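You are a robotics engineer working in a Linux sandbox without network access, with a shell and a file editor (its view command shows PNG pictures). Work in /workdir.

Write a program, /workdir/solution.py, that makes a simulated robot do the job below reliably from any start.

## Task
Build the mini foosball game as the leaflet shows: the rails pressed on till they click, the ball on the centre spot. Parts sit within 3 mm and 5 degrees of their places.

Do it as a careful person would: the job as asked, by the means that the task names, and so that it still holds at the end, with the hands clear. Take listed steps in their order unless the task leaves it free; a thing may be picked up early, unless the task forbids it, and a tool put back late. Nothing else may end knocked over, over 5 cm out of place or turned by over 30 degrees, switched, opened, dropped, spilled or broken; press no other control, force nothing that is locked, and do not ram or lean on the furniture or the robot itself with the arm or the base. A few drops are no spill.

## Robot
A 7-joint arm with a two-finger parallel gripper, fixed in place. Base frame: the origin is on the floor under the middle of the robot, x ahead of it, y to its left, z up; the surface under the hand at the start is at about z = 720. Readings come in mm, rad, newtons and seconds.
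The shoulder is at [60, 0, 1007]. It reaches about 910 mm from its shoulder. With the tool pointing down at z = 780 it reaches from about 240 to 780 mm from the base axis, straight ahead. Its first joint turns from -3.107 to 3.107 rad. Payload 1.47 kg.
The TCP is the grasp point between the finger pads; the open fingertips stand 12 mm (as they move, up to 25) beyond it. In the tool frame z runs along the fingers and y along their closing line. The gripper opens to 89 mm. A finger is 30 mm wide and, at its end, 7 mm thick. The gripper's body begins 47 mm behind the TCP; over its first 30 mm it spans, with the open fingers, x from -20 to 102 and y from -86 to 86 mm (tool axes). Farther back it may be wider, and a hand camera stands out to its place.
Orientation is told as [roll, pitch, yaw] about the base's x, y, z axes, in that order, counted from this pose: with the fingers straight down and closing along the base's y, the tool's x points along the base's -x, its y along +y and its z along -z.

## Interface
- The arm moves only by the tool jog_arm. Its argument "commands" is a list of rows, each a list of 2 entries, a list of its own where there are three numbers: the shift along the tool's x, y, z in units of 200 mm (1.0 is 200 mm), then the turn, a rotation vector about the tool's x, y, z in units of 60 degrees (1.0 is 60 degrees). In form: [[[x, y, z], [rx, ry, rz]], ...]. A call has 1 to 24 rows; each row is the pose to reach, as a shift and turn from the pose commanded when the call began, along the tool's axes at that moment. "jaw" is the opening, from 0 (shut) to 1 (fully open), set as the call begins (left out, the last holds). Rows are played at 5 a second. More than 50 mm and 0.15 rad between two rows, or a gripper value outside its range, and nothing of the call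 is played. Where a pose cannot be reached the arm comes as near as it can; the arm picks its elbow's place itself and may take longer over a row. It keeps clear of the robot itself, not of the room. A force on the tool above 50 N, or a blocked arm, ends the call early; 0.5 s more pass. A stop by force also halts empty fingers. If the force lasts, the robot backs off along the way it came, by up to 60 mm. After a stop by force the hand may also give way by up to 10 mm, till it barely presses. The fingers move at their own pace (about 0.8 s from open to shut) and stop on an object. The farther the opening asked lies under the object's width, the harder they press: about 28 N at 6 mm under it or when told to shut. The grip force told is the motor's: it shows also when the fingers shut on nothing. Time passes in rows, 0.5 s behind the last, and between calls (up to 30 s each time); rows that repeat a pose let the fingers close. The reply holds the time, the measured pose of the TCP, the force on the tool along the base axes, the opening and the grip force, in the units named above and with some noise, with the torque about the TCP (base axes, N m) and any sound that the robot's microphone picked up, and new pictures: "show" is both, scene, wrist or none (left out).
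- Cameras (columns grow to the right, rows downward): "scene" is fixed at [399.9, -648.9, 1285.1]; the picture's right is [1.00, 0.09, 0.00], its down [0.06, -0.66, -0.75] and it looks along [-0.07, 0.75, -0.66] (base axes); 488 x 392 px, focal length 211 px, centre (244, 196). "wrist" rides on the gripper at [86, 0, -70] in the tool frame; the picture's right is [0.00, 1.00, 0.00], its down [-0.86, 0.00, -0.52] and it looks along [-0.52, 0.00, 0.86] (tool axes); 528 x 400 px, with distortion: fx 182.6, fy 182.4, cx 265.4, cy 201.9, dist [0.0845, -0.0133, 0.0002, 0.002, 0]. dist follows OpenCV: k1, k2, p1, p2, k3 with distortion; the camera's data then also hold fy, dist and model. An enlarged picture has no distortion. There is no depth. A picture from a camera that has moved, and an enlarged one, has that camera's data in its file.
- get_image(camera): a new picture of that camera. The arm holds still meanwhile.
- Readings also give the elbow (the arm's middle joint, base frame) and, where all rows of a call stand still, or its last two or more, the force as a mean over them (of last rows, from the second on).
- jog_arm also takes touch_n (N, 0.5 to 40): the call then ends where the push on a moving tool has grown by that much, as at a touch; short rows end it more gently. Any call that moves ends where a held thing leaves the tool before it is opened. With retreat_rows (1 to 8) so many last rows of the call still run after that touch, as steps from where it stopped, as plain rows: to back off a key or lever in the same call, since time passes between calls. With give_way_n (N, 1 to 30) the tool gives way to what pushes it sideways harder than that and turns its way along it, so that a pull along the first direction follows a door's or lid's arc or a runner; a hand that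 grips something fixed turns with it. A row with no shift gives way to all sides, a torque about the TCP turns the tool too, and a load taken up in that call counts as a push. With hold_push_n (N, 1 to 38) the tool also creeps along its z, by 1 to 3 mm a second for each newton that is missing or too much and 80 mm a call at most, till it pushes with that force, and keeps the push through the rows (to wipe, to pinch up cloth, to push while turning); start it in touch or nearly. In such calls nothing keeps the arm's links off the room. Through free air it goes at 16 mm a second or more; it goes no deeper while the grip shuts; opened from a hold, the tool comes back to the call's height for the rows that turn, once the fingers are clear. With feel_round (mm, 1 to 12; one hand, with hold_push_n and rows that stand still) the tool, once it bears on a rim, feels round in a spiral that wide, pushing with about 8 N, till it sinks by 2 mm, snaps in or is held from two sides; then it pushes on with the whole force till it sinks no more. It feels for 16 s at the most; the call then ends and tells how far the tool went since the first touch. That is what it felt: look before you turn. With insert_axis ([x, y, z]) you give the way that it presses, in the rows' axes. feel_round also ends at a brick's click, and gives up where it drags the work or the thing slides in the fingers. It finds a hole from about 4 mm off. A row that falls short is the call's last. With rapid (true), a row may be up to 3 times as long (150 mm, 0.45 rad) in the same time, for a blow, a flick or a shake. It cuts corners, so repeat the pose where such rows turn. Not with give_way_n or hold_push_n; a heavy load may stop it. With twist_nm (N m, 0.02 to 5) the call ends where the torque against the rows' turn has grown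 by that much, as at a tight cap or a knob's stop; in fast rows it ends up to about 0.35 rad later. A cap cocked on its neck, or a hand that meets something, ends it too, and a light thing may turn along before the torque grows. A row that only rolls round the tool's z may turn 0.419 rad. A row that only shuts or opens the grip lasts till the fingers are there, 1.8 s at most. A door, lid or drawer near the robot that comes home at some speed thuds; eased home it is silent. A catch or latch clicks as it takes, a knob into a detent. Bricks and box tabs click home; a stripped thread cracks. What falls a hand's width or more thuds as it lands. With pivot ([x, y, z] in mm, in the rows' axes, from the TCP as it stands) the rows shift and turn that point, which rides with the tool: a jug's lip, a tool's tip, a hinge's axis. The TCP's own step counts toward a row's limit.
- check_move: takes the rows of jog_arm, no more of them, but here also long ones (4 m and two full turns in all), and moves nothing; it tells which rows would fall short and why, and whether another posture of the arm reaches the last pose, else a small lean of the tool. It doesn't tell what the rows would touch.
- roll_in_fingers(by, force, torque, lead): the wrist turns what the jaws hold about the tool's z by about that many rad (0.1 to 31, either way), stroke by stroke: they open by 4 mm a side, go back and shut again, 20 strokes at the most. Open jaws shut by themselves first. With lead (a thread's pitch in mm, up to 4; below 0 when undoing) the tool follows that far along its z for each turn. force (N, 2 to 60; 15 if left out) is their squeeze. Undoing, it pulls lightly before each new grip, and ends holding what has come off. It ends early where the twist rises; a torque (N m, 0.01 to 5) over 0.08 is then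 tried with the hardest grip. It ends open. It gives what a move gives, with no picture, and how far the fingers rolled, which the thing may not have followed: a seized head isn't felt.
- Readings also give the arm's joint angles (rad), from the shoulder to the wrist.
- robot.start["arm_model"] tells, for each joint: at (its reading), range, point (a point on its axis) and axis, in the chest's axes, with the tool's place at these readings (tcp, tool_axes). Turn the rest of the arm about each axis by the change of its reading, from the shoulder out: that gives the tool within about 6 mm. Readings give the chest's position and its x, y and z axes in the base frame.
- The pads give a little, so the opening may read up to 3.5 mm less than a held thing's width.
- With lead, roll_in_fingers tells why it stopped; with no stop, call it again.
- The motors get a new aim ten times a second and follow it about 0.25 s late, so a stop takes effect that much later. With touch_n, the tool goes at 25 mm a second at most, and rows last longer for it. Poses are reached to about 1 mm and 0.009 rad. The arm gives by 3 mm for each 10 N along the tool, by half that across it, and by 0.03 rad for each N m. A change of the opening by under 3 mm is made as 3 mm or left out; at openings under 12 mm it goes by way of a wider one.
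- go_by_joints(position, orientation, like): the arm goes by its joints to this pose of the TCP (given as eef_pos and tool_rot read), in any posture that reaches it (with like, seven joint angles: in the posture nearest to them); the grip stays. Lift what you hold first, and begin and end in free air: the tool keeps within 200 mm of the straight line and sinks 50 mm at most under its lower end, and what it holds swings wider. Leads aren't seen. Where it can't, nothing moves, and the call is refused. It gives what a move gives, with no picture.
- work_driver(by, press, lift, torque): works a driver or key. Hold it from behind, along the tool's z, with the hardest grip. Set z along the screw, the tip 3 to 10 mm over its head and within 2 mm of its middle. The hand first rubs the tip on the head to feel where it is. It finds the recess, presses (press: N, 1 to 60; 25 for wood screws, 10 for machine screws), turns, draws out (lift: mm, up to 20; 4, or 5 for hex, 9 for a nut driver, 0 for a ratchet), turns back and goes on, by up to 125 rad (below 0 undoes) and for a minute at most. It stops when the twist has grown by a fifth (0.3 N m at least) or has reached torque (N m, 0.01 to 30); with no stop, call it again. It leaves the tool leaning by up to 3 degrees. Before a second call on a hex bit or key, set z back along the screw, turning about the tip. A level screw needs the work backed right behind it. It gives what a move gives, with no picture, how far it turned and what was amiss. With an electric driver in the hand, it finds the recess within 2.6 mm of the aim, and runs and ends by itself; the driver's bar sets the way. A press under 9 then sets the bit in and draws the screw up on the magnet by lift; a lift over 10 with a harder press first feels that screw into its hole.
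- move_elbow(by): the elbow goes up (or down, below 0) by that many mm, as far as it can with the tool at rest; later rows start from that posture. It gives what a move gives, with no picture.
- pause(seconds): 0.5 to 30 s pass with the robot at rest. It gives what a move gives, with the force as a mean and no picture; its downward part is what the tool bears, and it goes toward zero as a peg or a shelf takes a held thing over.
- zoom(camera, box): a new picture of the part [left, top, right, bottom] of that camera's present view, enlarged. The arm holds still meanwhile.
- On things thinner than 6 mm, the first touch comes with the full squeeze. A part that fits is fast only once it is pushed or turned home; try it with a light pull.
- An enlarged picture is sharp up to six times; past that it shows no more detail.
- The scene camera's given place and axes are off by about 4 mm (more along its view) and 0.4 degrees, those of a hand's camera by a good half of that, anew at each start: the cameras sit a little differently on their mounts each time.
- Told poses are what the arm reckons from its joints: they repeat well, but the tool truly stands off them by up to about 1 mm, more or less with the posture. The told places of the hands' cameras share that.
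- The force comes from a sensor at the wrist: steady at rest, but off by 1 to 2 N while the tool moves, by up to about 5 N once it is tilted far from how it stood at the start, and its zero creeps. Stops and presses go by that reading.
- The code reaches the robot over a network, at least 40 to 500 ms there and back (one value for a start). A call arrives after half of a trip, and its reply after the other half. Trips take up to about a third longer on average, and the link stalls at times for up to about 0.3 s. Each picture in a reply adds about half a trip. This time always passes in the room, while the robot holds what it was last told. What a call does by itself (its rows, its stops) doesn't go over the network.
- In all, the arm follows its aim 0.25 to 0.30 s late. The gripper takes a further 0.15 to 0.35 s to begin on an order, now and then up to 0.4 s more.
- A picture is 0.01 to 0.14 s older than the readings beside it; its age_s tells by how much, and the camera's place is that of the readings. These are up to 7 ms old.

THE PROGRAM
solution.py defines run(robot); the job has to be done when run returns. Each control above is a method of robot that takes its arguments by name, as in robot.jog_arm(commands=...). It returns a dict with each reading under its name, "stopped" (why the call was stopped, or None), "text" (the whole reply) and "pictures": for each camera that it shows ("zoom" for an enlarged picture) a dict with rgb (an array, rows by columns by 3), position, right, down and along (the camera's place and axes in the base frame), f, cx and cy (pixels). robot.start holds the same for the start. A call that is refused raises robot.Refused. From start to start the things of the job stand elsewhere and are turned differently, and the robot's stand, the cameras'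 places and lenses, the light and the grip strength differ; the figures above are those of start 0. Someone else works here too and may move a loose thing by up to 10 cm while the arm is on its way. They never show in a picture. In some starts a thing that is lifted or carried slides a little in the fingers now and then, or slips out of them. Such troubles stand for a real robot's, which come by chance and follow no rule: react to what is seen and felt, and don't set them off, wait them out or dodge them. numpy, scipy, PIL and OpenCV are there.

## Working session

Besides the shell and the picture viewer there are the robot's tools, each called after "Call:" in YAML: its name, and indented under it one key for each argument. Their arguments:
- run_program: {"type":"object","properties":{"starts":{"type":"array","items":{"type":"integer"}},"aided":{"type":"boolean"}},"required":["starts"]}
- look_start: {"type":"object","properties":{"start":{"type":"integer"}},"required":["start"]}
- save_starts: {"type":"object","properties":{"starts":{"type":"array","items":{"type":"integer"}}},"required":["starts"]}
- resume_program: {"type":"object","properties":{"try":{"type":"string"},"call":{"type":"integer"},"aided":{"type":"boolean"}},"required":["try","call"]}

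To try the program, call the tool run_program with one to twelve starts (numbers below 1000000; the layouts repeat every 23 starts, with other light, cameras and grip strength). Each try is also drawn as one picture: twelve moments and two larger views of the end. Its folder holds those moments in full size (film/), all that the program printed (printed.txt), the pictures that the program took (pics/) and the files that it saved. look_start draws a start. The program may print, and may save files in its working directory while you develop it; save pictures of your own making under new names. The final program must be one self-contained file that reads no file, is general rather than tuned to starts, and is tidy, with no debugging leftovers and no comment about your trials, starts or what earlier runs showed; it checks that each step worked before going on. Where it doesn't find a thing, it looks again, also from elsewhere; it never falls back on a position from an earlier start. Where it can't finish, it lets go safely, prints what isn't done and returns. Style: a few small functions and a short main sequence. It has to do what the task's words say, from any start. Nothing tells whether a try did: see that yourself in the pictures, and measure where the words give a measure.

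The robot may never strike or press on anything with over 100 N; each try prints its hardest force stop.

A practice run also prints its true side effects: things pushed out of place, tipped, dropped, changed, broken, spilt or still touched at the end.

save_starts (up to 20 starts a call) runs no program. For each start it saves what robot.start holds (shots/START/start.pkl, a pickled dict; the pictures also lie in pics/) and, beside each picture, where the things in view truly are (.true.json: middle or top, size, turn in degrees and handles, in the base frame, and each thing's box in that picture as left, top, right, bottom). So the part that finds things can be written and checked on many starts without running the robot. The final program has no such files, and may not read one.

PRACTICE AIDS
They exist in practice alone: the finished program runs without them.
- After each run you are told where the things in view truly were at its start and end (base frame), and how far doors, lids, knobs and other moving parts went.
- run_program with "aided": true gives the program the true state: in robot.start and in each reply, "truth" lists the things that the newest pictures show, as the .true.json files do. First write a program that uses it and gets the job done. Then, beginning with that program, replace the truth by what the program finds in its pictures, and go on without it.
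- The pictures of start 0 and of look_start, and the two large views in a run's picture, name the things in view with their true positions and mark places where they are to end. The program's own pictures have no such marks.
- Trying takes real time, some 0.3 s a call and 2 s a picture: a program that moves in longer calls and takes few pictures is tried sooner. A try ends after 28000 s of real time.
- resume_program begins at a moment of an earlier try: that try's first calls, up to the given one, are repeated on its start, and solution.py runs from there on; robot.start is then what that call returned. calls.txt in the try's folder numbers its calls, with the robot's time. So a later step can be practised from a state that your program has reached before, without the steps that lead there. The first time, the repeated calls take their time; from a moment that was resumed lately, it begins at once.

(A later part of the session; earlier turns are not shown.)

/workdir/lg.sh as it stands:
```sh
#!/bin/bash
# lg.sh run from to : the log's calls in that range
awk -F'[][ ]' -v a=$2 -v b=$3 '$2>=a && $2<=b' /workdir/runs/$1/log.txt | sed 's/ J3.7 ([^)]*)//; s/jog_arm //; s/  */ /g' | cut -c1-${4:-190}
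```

```bash
cd /workdir && ./lg.sh 019_start26 372 390 | head -22; echo; ./lg.sh 019_start32 293 297 | head -8; grep -A12 Traceback runs/019_start32/log.txt | grep -v '\^\^' | tail -6; ./lg.sh 019_start28 558 582 | grep -v fit; python3 -c "
import cv2,numpy as np
a=cv2.imread('runs/019_start26/v0384.jpg'); b=cv2.imread('runs/019_start26/v0390.jpg')
cv2.imwrite('tmp/m.png',np.vstack([a,b]))"
```

```text
[372 612] . 1 {'jaw': 0.25} (522.0 59.8 881.5) (0.0 -0.1 -177.9) F (-0.1 0.1 0.3) T (-0.02 -0.04 -0.01) w 19.9 
[373 616] . 16 {'jaw': 0.25} (535.5 327.9 881.2) (0.5 0.0 -178.8) F (-0.3 0.1 0.4) T (-0.03 -0.06 0.00) w 19.9 
[374 616] fit blue 2-player rod 1 (-0.80 -0.62 -3.15)(-0.15 0.62 0.03) 0.68
[374 616] measure blue 2-player rod 0.37 (495.2 325.8 766.6)
[375 619] . 3 {'touch_n': 5} (534.1 325.7 828.3) (0.3 -0.8 -179.4) F (-0.2 0.2 0.4) T (-0.03 -0.05 0.00) w 19.9 
[376 619] fit blue 2-player rod 1 (-0.45 -0.55 0.26)(0.42 -0.13 -0.11) 0.68
[376 619] measure blue 2-player rod 0.34 (494.7 325.2 766.9)
[377 622] . 14 {'touch_n': 5} (534.0 326.1 779.2) (0.1 -0.3 -179.4) F (-0.2 0.2 0.4) T (-0.03 -0.04 -0.01) w 19.9 
[378 624] . 3 {'jaw': 0.01} (534.0 326.1 779.3) (-0.3 -0.5 -179.4) F (-0.3 0.3 0.5) T (-0.03 -0.05 -0.01) w 10.1 
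[379 626] . 6 (533.7 325.5 804.8) (-0.3 -0.4 -179.4) F (-0.2 0.2 -0.4) T (-0.04 -0.05 0.00) w 10.1 
[380 627] . 4 (533.6 326.6 884.3) (-0.3 -0.5 -179.4) F (-0.2 0.3 -0.5) T (-0.04 -0.04 -0.01) w 10.1 
[380 627] PICK blue 2-player rod done
[381 632] . 20 (565.2 -9.6 884.2) (-0.1 0.1 -177.8) F (-0.2 0.4 -0.4) T (-0.07 -0.05 -0.01) w 10.1 
[384 632] fit blue 2-player rod 3 (-0.37 0.15 -0.04)(-0.01 1.51 -0.05) 0.53
[387 632] fit blue 2-player rod 3 (0.05 0.05 -2.30)(-0.00 -1.33 -0.03) 0.56
[390 632] fit blue 2-player rod 3 (0.01 -0.01 2.20)(-0.00 1.29 -0.01) 0.55
[390 632] TROUBLE in place it is not seen in the fingers
[390 632] Traceback (most recent call last):
[390 632] END cpu 65 views 151

[293 602] . 24 {'jaw': 0.25} (506.1 392.9 882.9) (1.1 -0.4 -179.7) F (0.2 0.6 0.2) T (-0.07 0.03 0.00) w 22.1 
[294 603] . 8 {'jaw': 0.25} (505.0 415.4 882.1) (1.4 0.1 -179.9) F (-0.8 -0.1 0.5) T (0.01 -0.12 0.01) w 22.1 out of reach, approached as far as the arm can: row 2 (row 2: joint 1 at its end
[295 603] fit red 2-player rod 1 (-2.60 2.83 4.85)(-4.08 -0.49 -0.01) 0.63
[295 603] measure red 2-player rod 0.4 (537.2 518.5 775.4)
[296 604] . 5 {'touch_n': 5} (505.3 415.3 880.9) (1.4 0.1 -179.9) F (-0.2 0.1 0.6) T (0.00 -0.03 0.00) w 22.1 out of reach, approached as far as the arm can: row 1 (row 1: joint 1 at its end
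[297 604] fit red 2-player rod 1 (-0.42 -0.20 -0.26)(-0.12 -0.07 0.03) 0.64
[297 604] measure red 2-player rod 0.4 (537.6 518.7 775.1)
[297 604] Traceback (most recent call last):
    build(world, shape, spot)
  File "solution.py", line 949, in build
    held = pick(world, shape, pose, grip)
  File "solution.py", line 999, in w
    try: r=f(*a,**k)
  File "solution.py", line 835, in pick
[558 975] . 5 {'touch_n': 5} (563.2 -23.4 780.1) (0.3 -0.1 -129.5) F (-0.3 -0.4 -0.1) T (0.08 -0.05 -0.01) w 26.1 
[559 975] measure short rail 0.36 (563.1 -23.1 720.0)
[560 979] . 14 {'touch_n': 5} (563.0 -23.3 748.7) (-0.4 0.1 -129.5) F (-0.4 -0.4 -0.2) T (0.07 -0.06 -0.01) w 26.1 
[561 981] . 3 {'jaw': 0.06} (562.8 -23.3 748.6) (-0.4 0.1 -129.5) F (-0.3 -0.4 -0.2) T (0.06 -0.05 -0.01) w 13.9 
[562 983] . 6 (562.8 -23.6 773.9) (-0.4 0.1 -129.5) F (0.0 -0.9 -0.5) T (0.15 -0.01 -0.01) w 13.9 
[563 985] . 4 (562.6 -22.6 860.0) (-0.5 0.1 -129.6) F (0.1 -0.7 -0.5) T (0.11 0.01 -0.01) w 13.9 
[563 985] PICK short rail done
[564 987] . 24 (510.2 107.7 860.1) (-0.2 0.0 -131.5) F (-0.2 -0.5 -0.4) T (0.10 -0.04 -0.01) w 4.0 heard: thud | stopped in row 10: the held thing left the tool; the commanded pose is now th
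[564 987] TROUBLE in place it is not in the fingers
[565 989] . 3 {'jaw': 0.27} (510.4 107.5 860.0) (-0.3 0.1 -131.7) F (-0.3 -0.7 -0.2) T (0.11 -0.05 -0.01) w 24.1 
[566 991] . 5 (510.4 107.7 890.5) (-0.2 0.1 -131.7) F (-0.1 -0.7 -0.1) T (0.12 -0.03 -0.01) w 24.1 
[567 992] . 1 (510.3 107.7 890.0) (-0.3 0.0 -131.7) F (-0.1 -0.7 -0.2) T (0.13 -0.02 -0.01) w 24.1 
[568 994] . 9 (471.3 161.7 976.8) (0.1 0.1 -158.4) F (-0.3 -0.6 -0.3) T (0.10 -0.06 -0.01) w 24.1 
[570 997] . 9 (572.2 59.9 975.5) (-0.1 0.0 -173.4) F (-0.2 -0.5 0.0) T (0.08 -0.03 -0.01) w 24.1 
[572 1002] . 20 (510.8 119.6 975.9) (0.0 -0.1 -92.0) F (-0.3 -0.9 -0.1) T (0.15 -0.04 -0.01) w 24.1 
[574 1006] . 17 (549.1 63.1 976.5) (0.0 0.2 -24.4) F (-0.3 -0.6 0.0) T (0.10 -0.06 -0.01) w 24.1 
[576 1009] . 9 (448.5 158.6 975.3) (0.0 -0.1 -9.8) F (-0.2 -0.6 -0.2) T (0.09 -0.03 -0.01) w 24.1 
[577 1009] PLAN short rail 0.0 (521.9 75.8 720.0) grip (0.0 0.0 28.0) lean 0 spin 0.72
[578 1016] . 24 {'jaw': 0.29} (516.2 83.1 890.1) (0.0 0.0 -120.0) F (-0.1 -0.5 -0.1) T (0.09 -0.02 -0.01) w 26.7 
[579 1017] . 4 {'jaw': 0.29} (521.6 76.1 881.6) (-0.1 0.0 -129.6) F (-0.2 -0.6 0.0) T (0.10 -0.03 -0.01) w 26.7 
[580 1017] measure short rail 0.39 (521.6 75.4 720.0)
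[581 1022] . 5 {'touch_n': 5} (521.9 75.4 780.8) (-0.1 0.0 -129.5) F (-0.2 -0.7 -0.1) T (0.11 -0.03 0.00) w 26.7 
[582 1022] measure short rail 0.43 (521.6 75.7 720.0)
```

View /workdir/tmp/m.png

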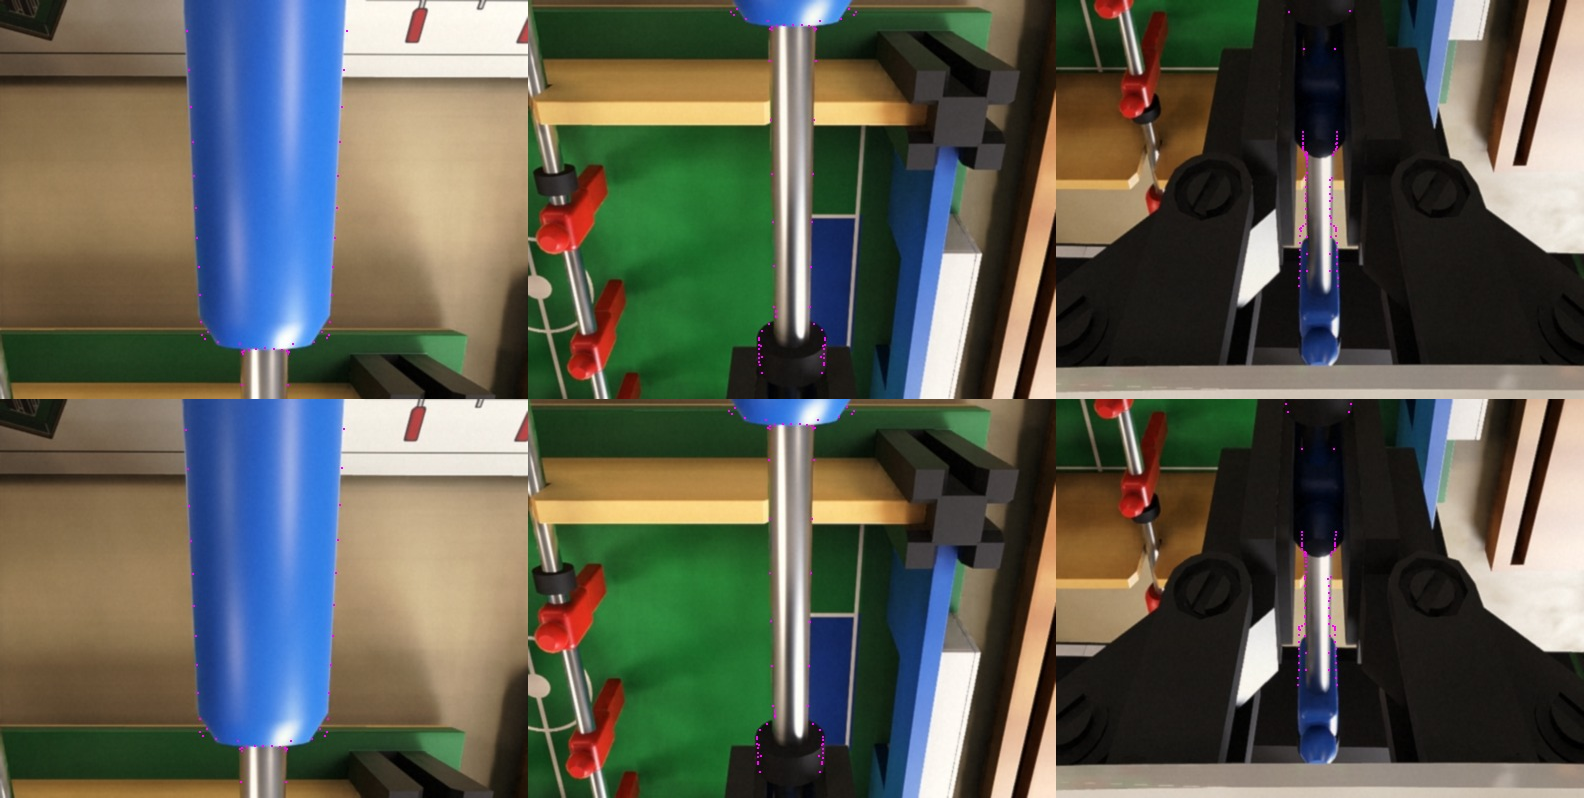

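```bash
cd /workdir && wc -l src/* dbg/* && cat build.sh lg.sh sm.sh tr.sh
```

```text
   96 src/10_head.py
  185 src/20_shapes.py
  114 src/30_arm.py
  106 src/40_see.py
   84 src/45_fit.py
   86 src/50_find.py
  100 src/60_world.py
  166 src/70_hand.py
   36 src/90_run.py
   24 dbg/collect.py
   57 dbg/log.py
   22 dbg/noise.py
   17 dbg/z.py
 1093 total
#!/bin/bash
cd /workdir; cat src/[0-9]*.py "$@" > solution.py; python3 -m py_compile solution.py
#!/bin/bash
# lg.sh run from to : the log's calls in that range
awk -F'[][ ]' -v a=$2 -v b=$3 '$2>=a && $2<=b' /workdir/runs/$1/log.txt | sed 's/ J3.7 ([^)]*)//; s/jog_arm //; s/  */ /g' | cut -c1-${4:-190}
#!/bin/bash
# sm.sh runs... : troubles, sounds and ends
for r in "$@"; do echo "== $r"; grep -E 'TROUBLE|heard|SURVEY|END|Error|Refused|left the tool' /workdir/runs/$r/log.txt | sed -E 's/\. jog_arm.* (heard|stopped)/\1/; s/  */ /g' | cut -c1-140; done
#!/bin/bash
for r in "$@"; do grep -E 'PLAN|stopped|feel|fit board' runs/$r/log.txt | awk -F'[][ ]' '$2>45' | sed -E 's/.*PLAN ([a-z0-9 -]*) [0-9.]+ \(.*/|\1:/; s/.*feel.*/feel/; s/.*fit board.*/b/; s/.*jog_arm ([0-9]+) .*stopped in row ([0-9]+).*/\2of\1/' | tr '\n' ' '; echo; done
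```

```bash
cd /workdir && cat src/10_head.py src/20_shapes.py src/30_arm.py
```

```text
"""Builds the mini foosball game. Lengths are in mm, poses are 4x4 matrices.

The hand camera is calibrated on the board. Parts are found by their colours in several views,
and measured, on the table and in the fingers, by fitting their edges to enlarged pictures.
"""
import re
from itertools import product

import cv2
import numpy as np
from numpy.linalg import inv, norm
from scipy.optimize import least_squares
from scipy.spatial.transform import Rotation

PI = np.pi
TABLE = 720.0
UP = np.array([0.0, 0.0, 1.0])


class Trouble(Exception):
    """A step did not work."""


# ---------------------------------------------------------------- geometry

def frame(at=(0, 0, 0), turn=(0, 0, 0)):
    pose = np.eye(4)
    pose[:3, :3] = Rotation.from_rotvec(turn).as_matrix()
    pose[:3, 3] = at
    return pose


def turned(yaw, at=(0, 0, 0)):
    return frame(at, (0, 0, yaw))


def raised(pose, by):
    return frame((0, 0, by)) @ pose


def put(pose, points):
    return np.asarray(points, float) @ pose[:3, :3].T + pose[:3, 3]


def twist(start, end):
    """Shift and rotation vector from one pose to another, along the axes of the first."""
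    step = inv(start) @ end
    return np.r_[step[:3, 3], Rotation.from_matrix(step[:3, :3]).as_rotvec()]


def unit(vectors):
    return vectors / (norm(vectors, axis=-1, keepdims=True) + 1e-9)


def heading(vector):
    return np.arctan2(vector[1], vector[0])


def level(pose):
    """The upright axes at a pose."""
    return turned(heading(pose[:3, 0]), pose[:3, 3])


def wrapped(angle):
    return (angle + PI) % (2 * PI) - PI


def spaced(low, high, step):
    """The middles of equal pieces, each at most a step long."""
    count = max(1, int(np.ceil((high - low) / step)))
    return low + (np.arange(count) + 0.5) * (high - low) / count


def lattice(*axes):
    return np.stack(np.meshgrid(*axes, indexing="ij"), -1).reshape(-1, len(axes))


def box(x, y, z):
    """A box as its two corners. A single number stands for that much to both sides."""
    return np.array([sorted(side) if np.ndim(side) else (-side, side) for side in (x, y, z)], float).T


def distance(points, boxes):
    """From each point to the nearest box; negative inside."""
    beyond = np.maximum(boxes[:, 0] - points[:, None], points[:, None] - boxes[:, 1])
    return (norm(np.maximum(beyond, 0), axis=2) + np.minimum(beyond.max(2), 0)).min(1)


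def hidden(eye, points, boxes, grow):
    """Which points lie behind a box, seen from the eye."""
    rays = (points - eye + 1e-9)[:, None]
    one, other = (boxes[:, 0] - grow - eye) / rays, (boxes[:, 1] + grow - eye) / rays
    enter, leave = np.minimum(one, other).max(2), np.maximum(one, other).min(2)
    return ((enter < leave) & (enter < 1) & (leave > 0)).any(1)


# ---------------------------------------------------------------- the parts

def segment(start, end):
    """Rows of (point, direction) along a line."""
    start, end = np.array(start, float), np.array(end, float)
    length = norm(end - start)
    shares = spaced(0, 1, 0.4 / length ** 0.45)[:, None]
    return np.c_[start + shares * (end - start), np.tile((end - start) / length, (len(shares), 1))]


def circle(centre, radius, axis, count=24):
    one = unit(np.cross(axis, (0.3, 0.5, 0.1)))
    angles = spaced(0, 2 * PI, 2 * PI / count)[:, None]
    spokes = np.cos(angles) * one + np.sin(angles) * np.cross(axis, one)
    return np.c_[centre + radius * spokes, np.cross(axis, spokes)]


def creases(boxes):
    """The edges of a union of boxes, without the seams between flush faces."""
    found = []
    for solid, axis, (i, j) in product(boxes, range(3), product((0, 1), repeat=2)):
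        across = np.roll(np.eye(3), -axis, 0)[1:]
        corner = solid[i] * across[0] + solid[j] * across[1]
        rows = segment(*(corner + np.eye(3)[axis] * solid[end] for end in (0, 1)))
        filled = sum(distance(rows[:, :3] + 0.2 * np.dot(signs, across), boxes) < 0
                     for signs in product((-1, 1), repeat=2))
        found.append(rows[filled % 2 == 1])
    return np.vstack(found)


class Shape:
    """A kind of part. Its x runs along it, its z is up in the game, and the jaws close along its y.

    solids: (colour, box) pairs; rounds: (colour, from x, to x, radius); edges: those of the solids
    if none are given;
    turns: in how many turns it is the same; alike: further turns in which its colours look the same;
    rests: the ways it may lie, as (height over the table, roll, pitch); width: between the jaws;
    holds: where the fingertips may take it, as (x, z); entry: how high over its place it meets its guides.
    """

    def __init__(self, name, solids=(), rounds=(), edges=None, turns=1, alike=(), rests=((0, 0, 0),),
                 width=6, holds=(), entry=68, seen_end=False):
        self.flips, self.between_posts = (PI,) if seen_end else (0, PI), "wall" in name or "rail" in name
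        self.name, self.rounds, self.width, self.holds, self.entry = name, rounds, width, holds, entry
        self.rests = [frame((0, 0, TABLE + height), (roll, pitch, 0)) for height, roll, pitch in rests]
        self.alike = [turned(angle) for angle in (0, *alike)]
        self.twins = [turned(2 * PI * k / turns) for k in range(turns)]
        cores = [(colour, box((a, b), 0.8 * r, 0.8 * r)) for colour, a, b, r in rounds]
        self.solids = [*solids, *cores]
        self.boxes = np.array([solid for _, solid in self.solids])
        rims = [circle((x, 0, 0), r, (1, 0, 0), 16) for _, *ends, r in rounds for x in ends]
        self.edges = np.vstack([creases(self.boxes[:len(solids)]) if edges is None else edges, *rims])
        self.size = norm(self.edges[:, :3], axis=1).max()
        self.corners = lattice(*np.c_[self.boxes[:, 0].min(0), self.boxes[:, 1].max(0)])
        self.filling = np.vstack([lattice(*(spaced(*side, 9) for side in solid.T)) for solid in self.boxes])

    def probes(self, rest):
        """Groups of (colour, sign, points) for a way to lie: just inside and just beside each colour."""
        random, probes = np.random.default_rng(0), []
        ways = np.tile([(1, 0, 0), (-1, 0, 0), (0, 1, 0), (0, -1, 0)], (10, 1)) @ rest[:3, :3]
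        for colour in sorted({colour for colour, _ in self.solids if colour}):
            own = np.array([solid for name, solid in self.solids if name == colour])
            sizes = np.prod(own[:, 1] - own[:, 0], axis=1)
            pairs = []
            for way, (low, high) in zip(ways, own[random.choice(len(own), len(ways), p=sizes / sizes.sum())]):
                ray = low + random.uniform(0.25, 0.75, 3) * (high - low) + np.arange(-3, 400)[:, None] * way
                gaps = distance(ray, own)
                out = np.argmax(gaps > 7)
                pairs.append((ray[np.flatnonzero(gaps[:out] < 0)[-1] - 3], ray[out]))
            probes += [(colour, sign, np.array(points)) for sign, points in zip((1, -1), zip(*pairs))]
        return probes

    def play(self, shift):
        """The spread of a pose on the table; a rod may also lie aslant, and roll."""
        turn = min(0.25, 1.5 * shift / np.ptp(self.edges[:, 0]))
        return (shift, shift, shift, 0.1, 1.5 * turn, turn) if self.rounds else (shift, shift, 0, 0, 0, turn)

    def outline(self, eye):
        return self.edges[~hidden(eye, self.edges[:, :3], self.boxes, -0.1)]


class Rod(Shape):
    def outline(self, eye):
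        """Its corners are rounded, so only those edges show that stand against the background."""
        rows = super().outline(eye)
        rays = rows[:, :3] - eye
        aside = 0.5 * unit(np.cross(rows[:, 3:], rays))
        behind = [hidden(eye, eye + 2 * (rays + side * aside), self.boxes, 0) for side in (-1, 1)]
        rows = [rows[~(behind[0] & behind[1])]]
        for (_, start, end, radius), side in product(self.rounds, (-1, 1)):
            aside = side * radius * unit(np.cross((1, 0, 0), eye))
            line = segment(aside + (start, 0, 0), aside + (end, 0, 0))
            rows.append(line[~hidden(eye, line[:, :3], self.boxes, -0.1)])
        return np.vstack(rows)


class Ball(Shape):
    def outline(self, eye):
        return circle((0, 0, 0), 10, unit(eye), 48)


def make_board():
    lines = [((-130, y), (130, y)) for y in (-80.7, 80.7)] + [((x, -78), (x, 78)) for x in (-132, 132)]
    for side in (-1, 1):
        lines += [((0, side * 26), (0, side * 78)), ((side * 105.1, -30), (side * 105.1, 30))]
        lines += [((side * 107, y), (side * 130, y)) for y in (-32.5, 32.5)]
    marks = [circle((0, 0, 0.6), radius, UP, 36) for radius in (21.4, 23.6, 6.3)]
    for (start, end), side in product(lines, (-1.1, 1.1)):
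        aside = side * unit(np.cross(UP, (*np.subtract(end, start), 0))) + 0.6 * UP
        marks.append(segment(aside + (*start, 0), aside + (*end, 0)))
    solids = [(None, box(172, 105, (-24, -16))), ("green", box(134.7, 105, (-16, 0)))]
    for side in (-1, 1):
        solids += [("green", box((side * 159.3, side * 172), 105, (-16, 0))),
                   ("green", box((side * 134.7, side * 159.3), 74.7, (-16, 0)))]
        solids += [("green", box((side * 134.7, side * 159.3), (y * 99.3, y * 105), (-16, 0))) for y in (-1, 1)]
    edges = np.vstack([creases(np.array([solid for _, solid in solids])), *marks])
    solids += [(colour, box((side * 107, side * 130), 31, (-1, 0))) for side, colour in ((-1, "red"), (1, "blue"))]
    return Shape("board", solids, edges=edges, rests=[(24, 0, 0)])


def make_post():
    solids = [box(12, 12, (0, 16)), box(6, 6, (16, 84))]
    for x, y in product((-1, 1), repeat=2):
        solids += [box((x * gap, x * 12), (y * gap, y * 12), z) for gap, z in ((3.3, (16, 80)), (5.3, (80, 84)))]
    edges = creases(np.array(solids))
    return Shape("corner post", [("black", solid) for solid in solids], edges=edges[abs(edges[:, 2] - 81.9) > 2],
                 turns=4, alike=(PI / 8, PI / 4, -PI / 8),
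                 width=24, holds=[(0, 52)], entry=16)


def make_side_wall():
    solids = [box(140.5, 3, (0, 40))]
    for gap, z in ((3.5, (40, 56)), (6, (56, 60))):
        ends = [-140.5, *(x + side * gap for x in NOTCHES for side in (-1, 1)), 140.5]
        solids += [box(x, 3, z) for x in zip(ends[::2], ends[1::2])]
    notch = ((-6, 60), (-3.5, 56), (-3.5, 40), (3.5, 40), (3.5, 56), (6, 60))
    rim = [(-140.5, 0), (-140.5, 60), *((at + x, z) for at in NOTCHES for x, z in notch), (140.5, 60), (140.5, 0)]
    edges = [segment((x, -3, z), (x, 3, z)) for x, z in rim]
    edges += [segment((x, y, z), (u, y, w)) for (x, z), (u, w) in zip(rim, rim[1:] + rim[:1]) for y in (-3, 3)]
    return Shape("side wall", [("wood", solid) for solid in solids], edges=np.vstack(edges), turns=2, rests=[(4, 0, 0)],
                 holds=[(10, 34), (80, 34), (-60, 34)], seen_end=True)


def make_goal_wall(colour):
    solids = [box(80.5, 3, (31, 60)), box((-80.5, -30), 3, (0, 31)), box((30, 80.5), 3, (0, 31))]
    net = [box(33, (3, 24), (31, 34)), box(33, (21, 24), (0, 31))]
    net += [box((side * 30, side * 33), (3, 21), (0, 31)) for side in (-1, 1)]
    return Shape(f"{colour} goal wall", [(colour, solid) for solid in solids] + [(None, solid) for solid in net],
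                 alike=[PI], holds=[(0, 38)])


def make_rod(colour, players):
    solids = [(colour, box((x - half, x + half), y, z)) for x in players
              for half, y, z in ((6.5, 5, (-13, 6)), (5.5, 3.5, (-39, -13)), (3, 3, (6, 14)))]
    rounds = [(None, -114, 115, 3), (colour, 117, 158, 8), (None, -65, -59, 5.8), (None, 59, 65, 5.8)]
    return Rod(f"{colour} {len(players)}-player rod", solids, rounds, width=10, entry=22,
                 holds=[(np.clip(x, -42, 42), -12) for x in sorted(players, key=lambda x: abs(x - 20))],
                 rests=[(50, 0, 0), (39, 0, 0), *((48, 0, pitch) for pitch in (-0.3, -0.15, 0.15, 0.3))])


def make_rail(name, half):
    solids = [box(half, 7, (8.3, 16)), box(half, (3.3, 7), (0, 8.3)), box(half, (-7, -3.3), (0, 8.3))]
    return Shape(name, [("black", solid) for solid in solids], turns=2, width=14, entry=16,
                 holds=[(max(0, half - 88), 3)], seen_end=True)


NOTCHES = (-105, -35, 35, 105)
BOARD, POST, SIDE_WALL = make_board(), make_post(), make_side_wall()
RED_WALL, BLUE_WALL = make_goal_wall("red"), make_goal_wall("blue")
RED_TWO, RED_THREE = make_rod("red", (-39, 39)), make_rod("red", (-48, 0, 48))
BLUE_TWO, BLUE_THREE = make_rod("blue", (-39, 39)), make_rod("blue", (-48, 0, 48))
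LONG_RAIL, SHORT_RAIL = make_rail("long rail", 134), make_rail("short rail", 74)
BALL = Ball("ball", [("yellow", box(6, 6, 6))], rests=[(12, 0, 0)], turns=12, width=20, holds=[(0, -3.5)], entry=8)

STEPS = [(shape, turned(yaw, at)) for shape, yaw, at in [
    *((POST, 0, (x, y, -16)) for x, y in product((-147, 147), (-87, 87))),
    (SIDE_WALL, 0, (0, -87, 0)), (SIDE_WALL, 0, (0, 87, 0)),
    (RED_WALL, PI / 2, (-147, 0, 0)), (BLUE_WALL, -PI / 2, (147, 0, 0)),
    (RED_TWO, -PI / 2, (-105, 0, 43)), (RED_THREE, -PI / 2, (35, 0, 43)),
    (BLUE_THREE, PI / 2, (-35, 0, 43)), (BLUE_TWO, PI / 2, (105, 0, 43)),
    (LONG_RAIL, 0, (0, -87, 52)), (LONG_RAIL, 0, (0, 87, 52)),
    (SHORT_RAIL, PI / 2, (-147, 0, 52)), (SHORT_RAIL, PI / 2, (147, 0, 52)),
    (BALL, 0, (0, 0, 10.3))]]


# ---------------------------------------------------------------- the arm

DOWN = np.diag([-1.0, 1.0, -1.0, 1.0])
FULL_OPENING = 89.0
SPIN_LIMIT = 2.7


def fingertip(opening):
    """How far the fingertips stand beyond the TCP."""
    return np.sqrt(55 ** 2 - (opening / 2 - 9) ** 2) - 30


def hand_boxes(opening):
    """Camera, body, fingers and links, in the tool frame."""
    tip, boxes = fingertip(opening), [box((30, 104), 17, (-125, -52)), box((-22, 31), 50, (-160, -45))]
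    for side in (-1, 1):
        for wide, thick, back in ((15.5, 7, (0, 40)), (9, 13, (6, 40)), (15, 19, (36, 52)), (9, 32, (50, 62)),
                                  (9, 49, (60, 78))):
            boxes.append(box(wide, (side * opening / 2, side * (opening / 2 + thick)), tip - np.array(back)))
    return np.array(boxes)


class Arm:
    def __init__(self, robot):
        self.robot, self.clicks = robot, 0
        self.note(robot.start)
        chest = np.array(robot.start["chest position"])
        self.shoulder = chest + robot.start["arm_model"]["point"][1]

    def note(self, reply):
        self.reply, self.opening = reply, reply["gripper_width"]
        turn = Rotation.from_euler("xyz", reply["tool_rot"]).as_rotvec()
        self.pose = frame(reply["eef_pos"], turn) @ DOWN
        self.clicks += bool(re.search("heard:.*(snap|click)", reply["text"]))
        return reply["stopped"]

    def spare_reach(self, pose):
        """How far the arm is from being stretched out, or from folding onto itself."""
        along = pose[:3, 2]
        flange = pose[:3, 3] - 247 * along - self.shoulder
        wrist = flange - 76 * unit(flange - along * (flange @ along))
        return min(649 - norm(wrist), norm(flange[:2]) - 185)

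    def polar(self, pose):
        """Bearing, radius and height about the shoulder, the last joint's turn, and the tool's lean."""
        x, y, z = pose[:3, 3] - self.shoulder
        bearing = np.arctan2(y, x)
        lean = unit(np.cross(-UP, pose[:3, 2])) * np.arccos(np.clip(-pose[2, 2], -1, 1))
        spin = wrapped(heading((frame(turn=-lean) @ pose)[:3, 0]) - bearing)
        return np.r_[bearing, np.hypot(x, y), z, spin, put(turned(-bearing), lean)]

    def from_polar(self, bearing, radius, height, spin, *lean):
        base = turned(bearing, self.shoulder)
        return base @ frame((radius, 0, height), lean or (0, 0, 0)) @ turned(spin + PI) @ DOWN

    def follow(self, poses, **options):
        """Passes through the poses; returns why it stopped early, or None."""
        for first in range(0, len(poses), 24):
            steps = [twist(self.pose, pose) for pose in poses[first:first + 24]]
            rows = [[list(step[:3] / 200), list(step[3:] * 3 / PI)] for step in steps]
            if self.note(self.robot.jog_arm(commands=rows, **options)):
                return self.reply["stopped"]

    def line(self, goal, step=25, **options):
        way = twist(self.pose, goal)
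        count = int(max(norm(way[:3]) / step, norm(way[3:]) / 0.1)) + 1
        return self.follow([self.pose @ frame(*(way * k / count).reshape(2, 3)) for k in range(1, count + 1)],
                           **options)

    def settle(self, goal, held):
        """Brings a held part closely to the goal. The joints stick in small steps, so each try backs off first."""
        axes = turned(self.polar(goal)[0], (goal @ held)[:3, 3])
        aside = axes @ frame((2, 3, 6), (0.012, 0.012, -0.012)) @ inv(axes) @ goal
        for _ in range(4):
            stopped = self.follow([aside] * 2 + [goal] * 3, touch_n=4)
            miss = twist(goal @ held, self.pose @ held)
            if stopped or (norm(miss[:2]) < 0.35 and norm(miss[3:]) < 0.005):
                return

    def swing(self, goal, **options):
        """Goes round the shoulder, the way that the last joint allows, drawing in while it turns."""
        start, end = self.polar(self.pose), self.polar(goal)
        way = end - start
        way[0] = wrapped(way[0])
        middle = start + way / 2
        draw_in = np.clip(middle[1] - 440, 0, 150) * min(1, abs(way[3]) / 1.2)
        length = np.hypot(way[0] * max(start[1], end[1]), norm(way[1:3])) + 2 * draw_in
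        count = int(max(length / 28, (abs(way[0] + way[3]) + norm(way[4:])) / 0.085)) + 3
        shares = np.arange(1, count + 1) / count
        shares -= np.sin(2 * PI * shares) / (6 * PI)
        inward = np.eye(len(way))[1] * draw_in
        return self.follow([self.from_polar(*(start + share * way - inward * np.sin(PI * share)))
                            for share in (*shares, 1)], **options)

    def travel(self, goal, height, **options):
        """Up to the height, across, and down to the goal."""
        if self.pose[2, 3] < height - 5 and self.line(raised(self.pose, height - self.pose[2, 3]), **options):
            return self.reply["stopped"]
        below = max(0, height - goal[2, 3])
        return self.swing(raised(goal, below), **options) or (self.line(goal) if below else None)

    def straighten(self):
        """Puts the elbow over the line from the shoulder to the hand."""
        bearing, radius, height, spin = self.polar(self.pose)[:4]
        spin = np.clip(spin, -SPIN_LIMIT, SPIN_LIMIT)
        goal = self.from_polar(bearing, np.clip(radius, 350, 550), max(height, 0), spin)
        angles = Rotation.from_matrix((goal @ DOWN)[:3, :3]).as_euler("xyz")
        self.note(self.robot.go_by_joints(position=list(goal[:3, 3]), orientation=list(angles),
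                                          like=[bearing, 0, 0, 2, 0, 1.2, -spin]))

    def jaws(self, opening):
        return self.follow([self.pose] * 3, jaw=opening / FULL_OPENING)
```

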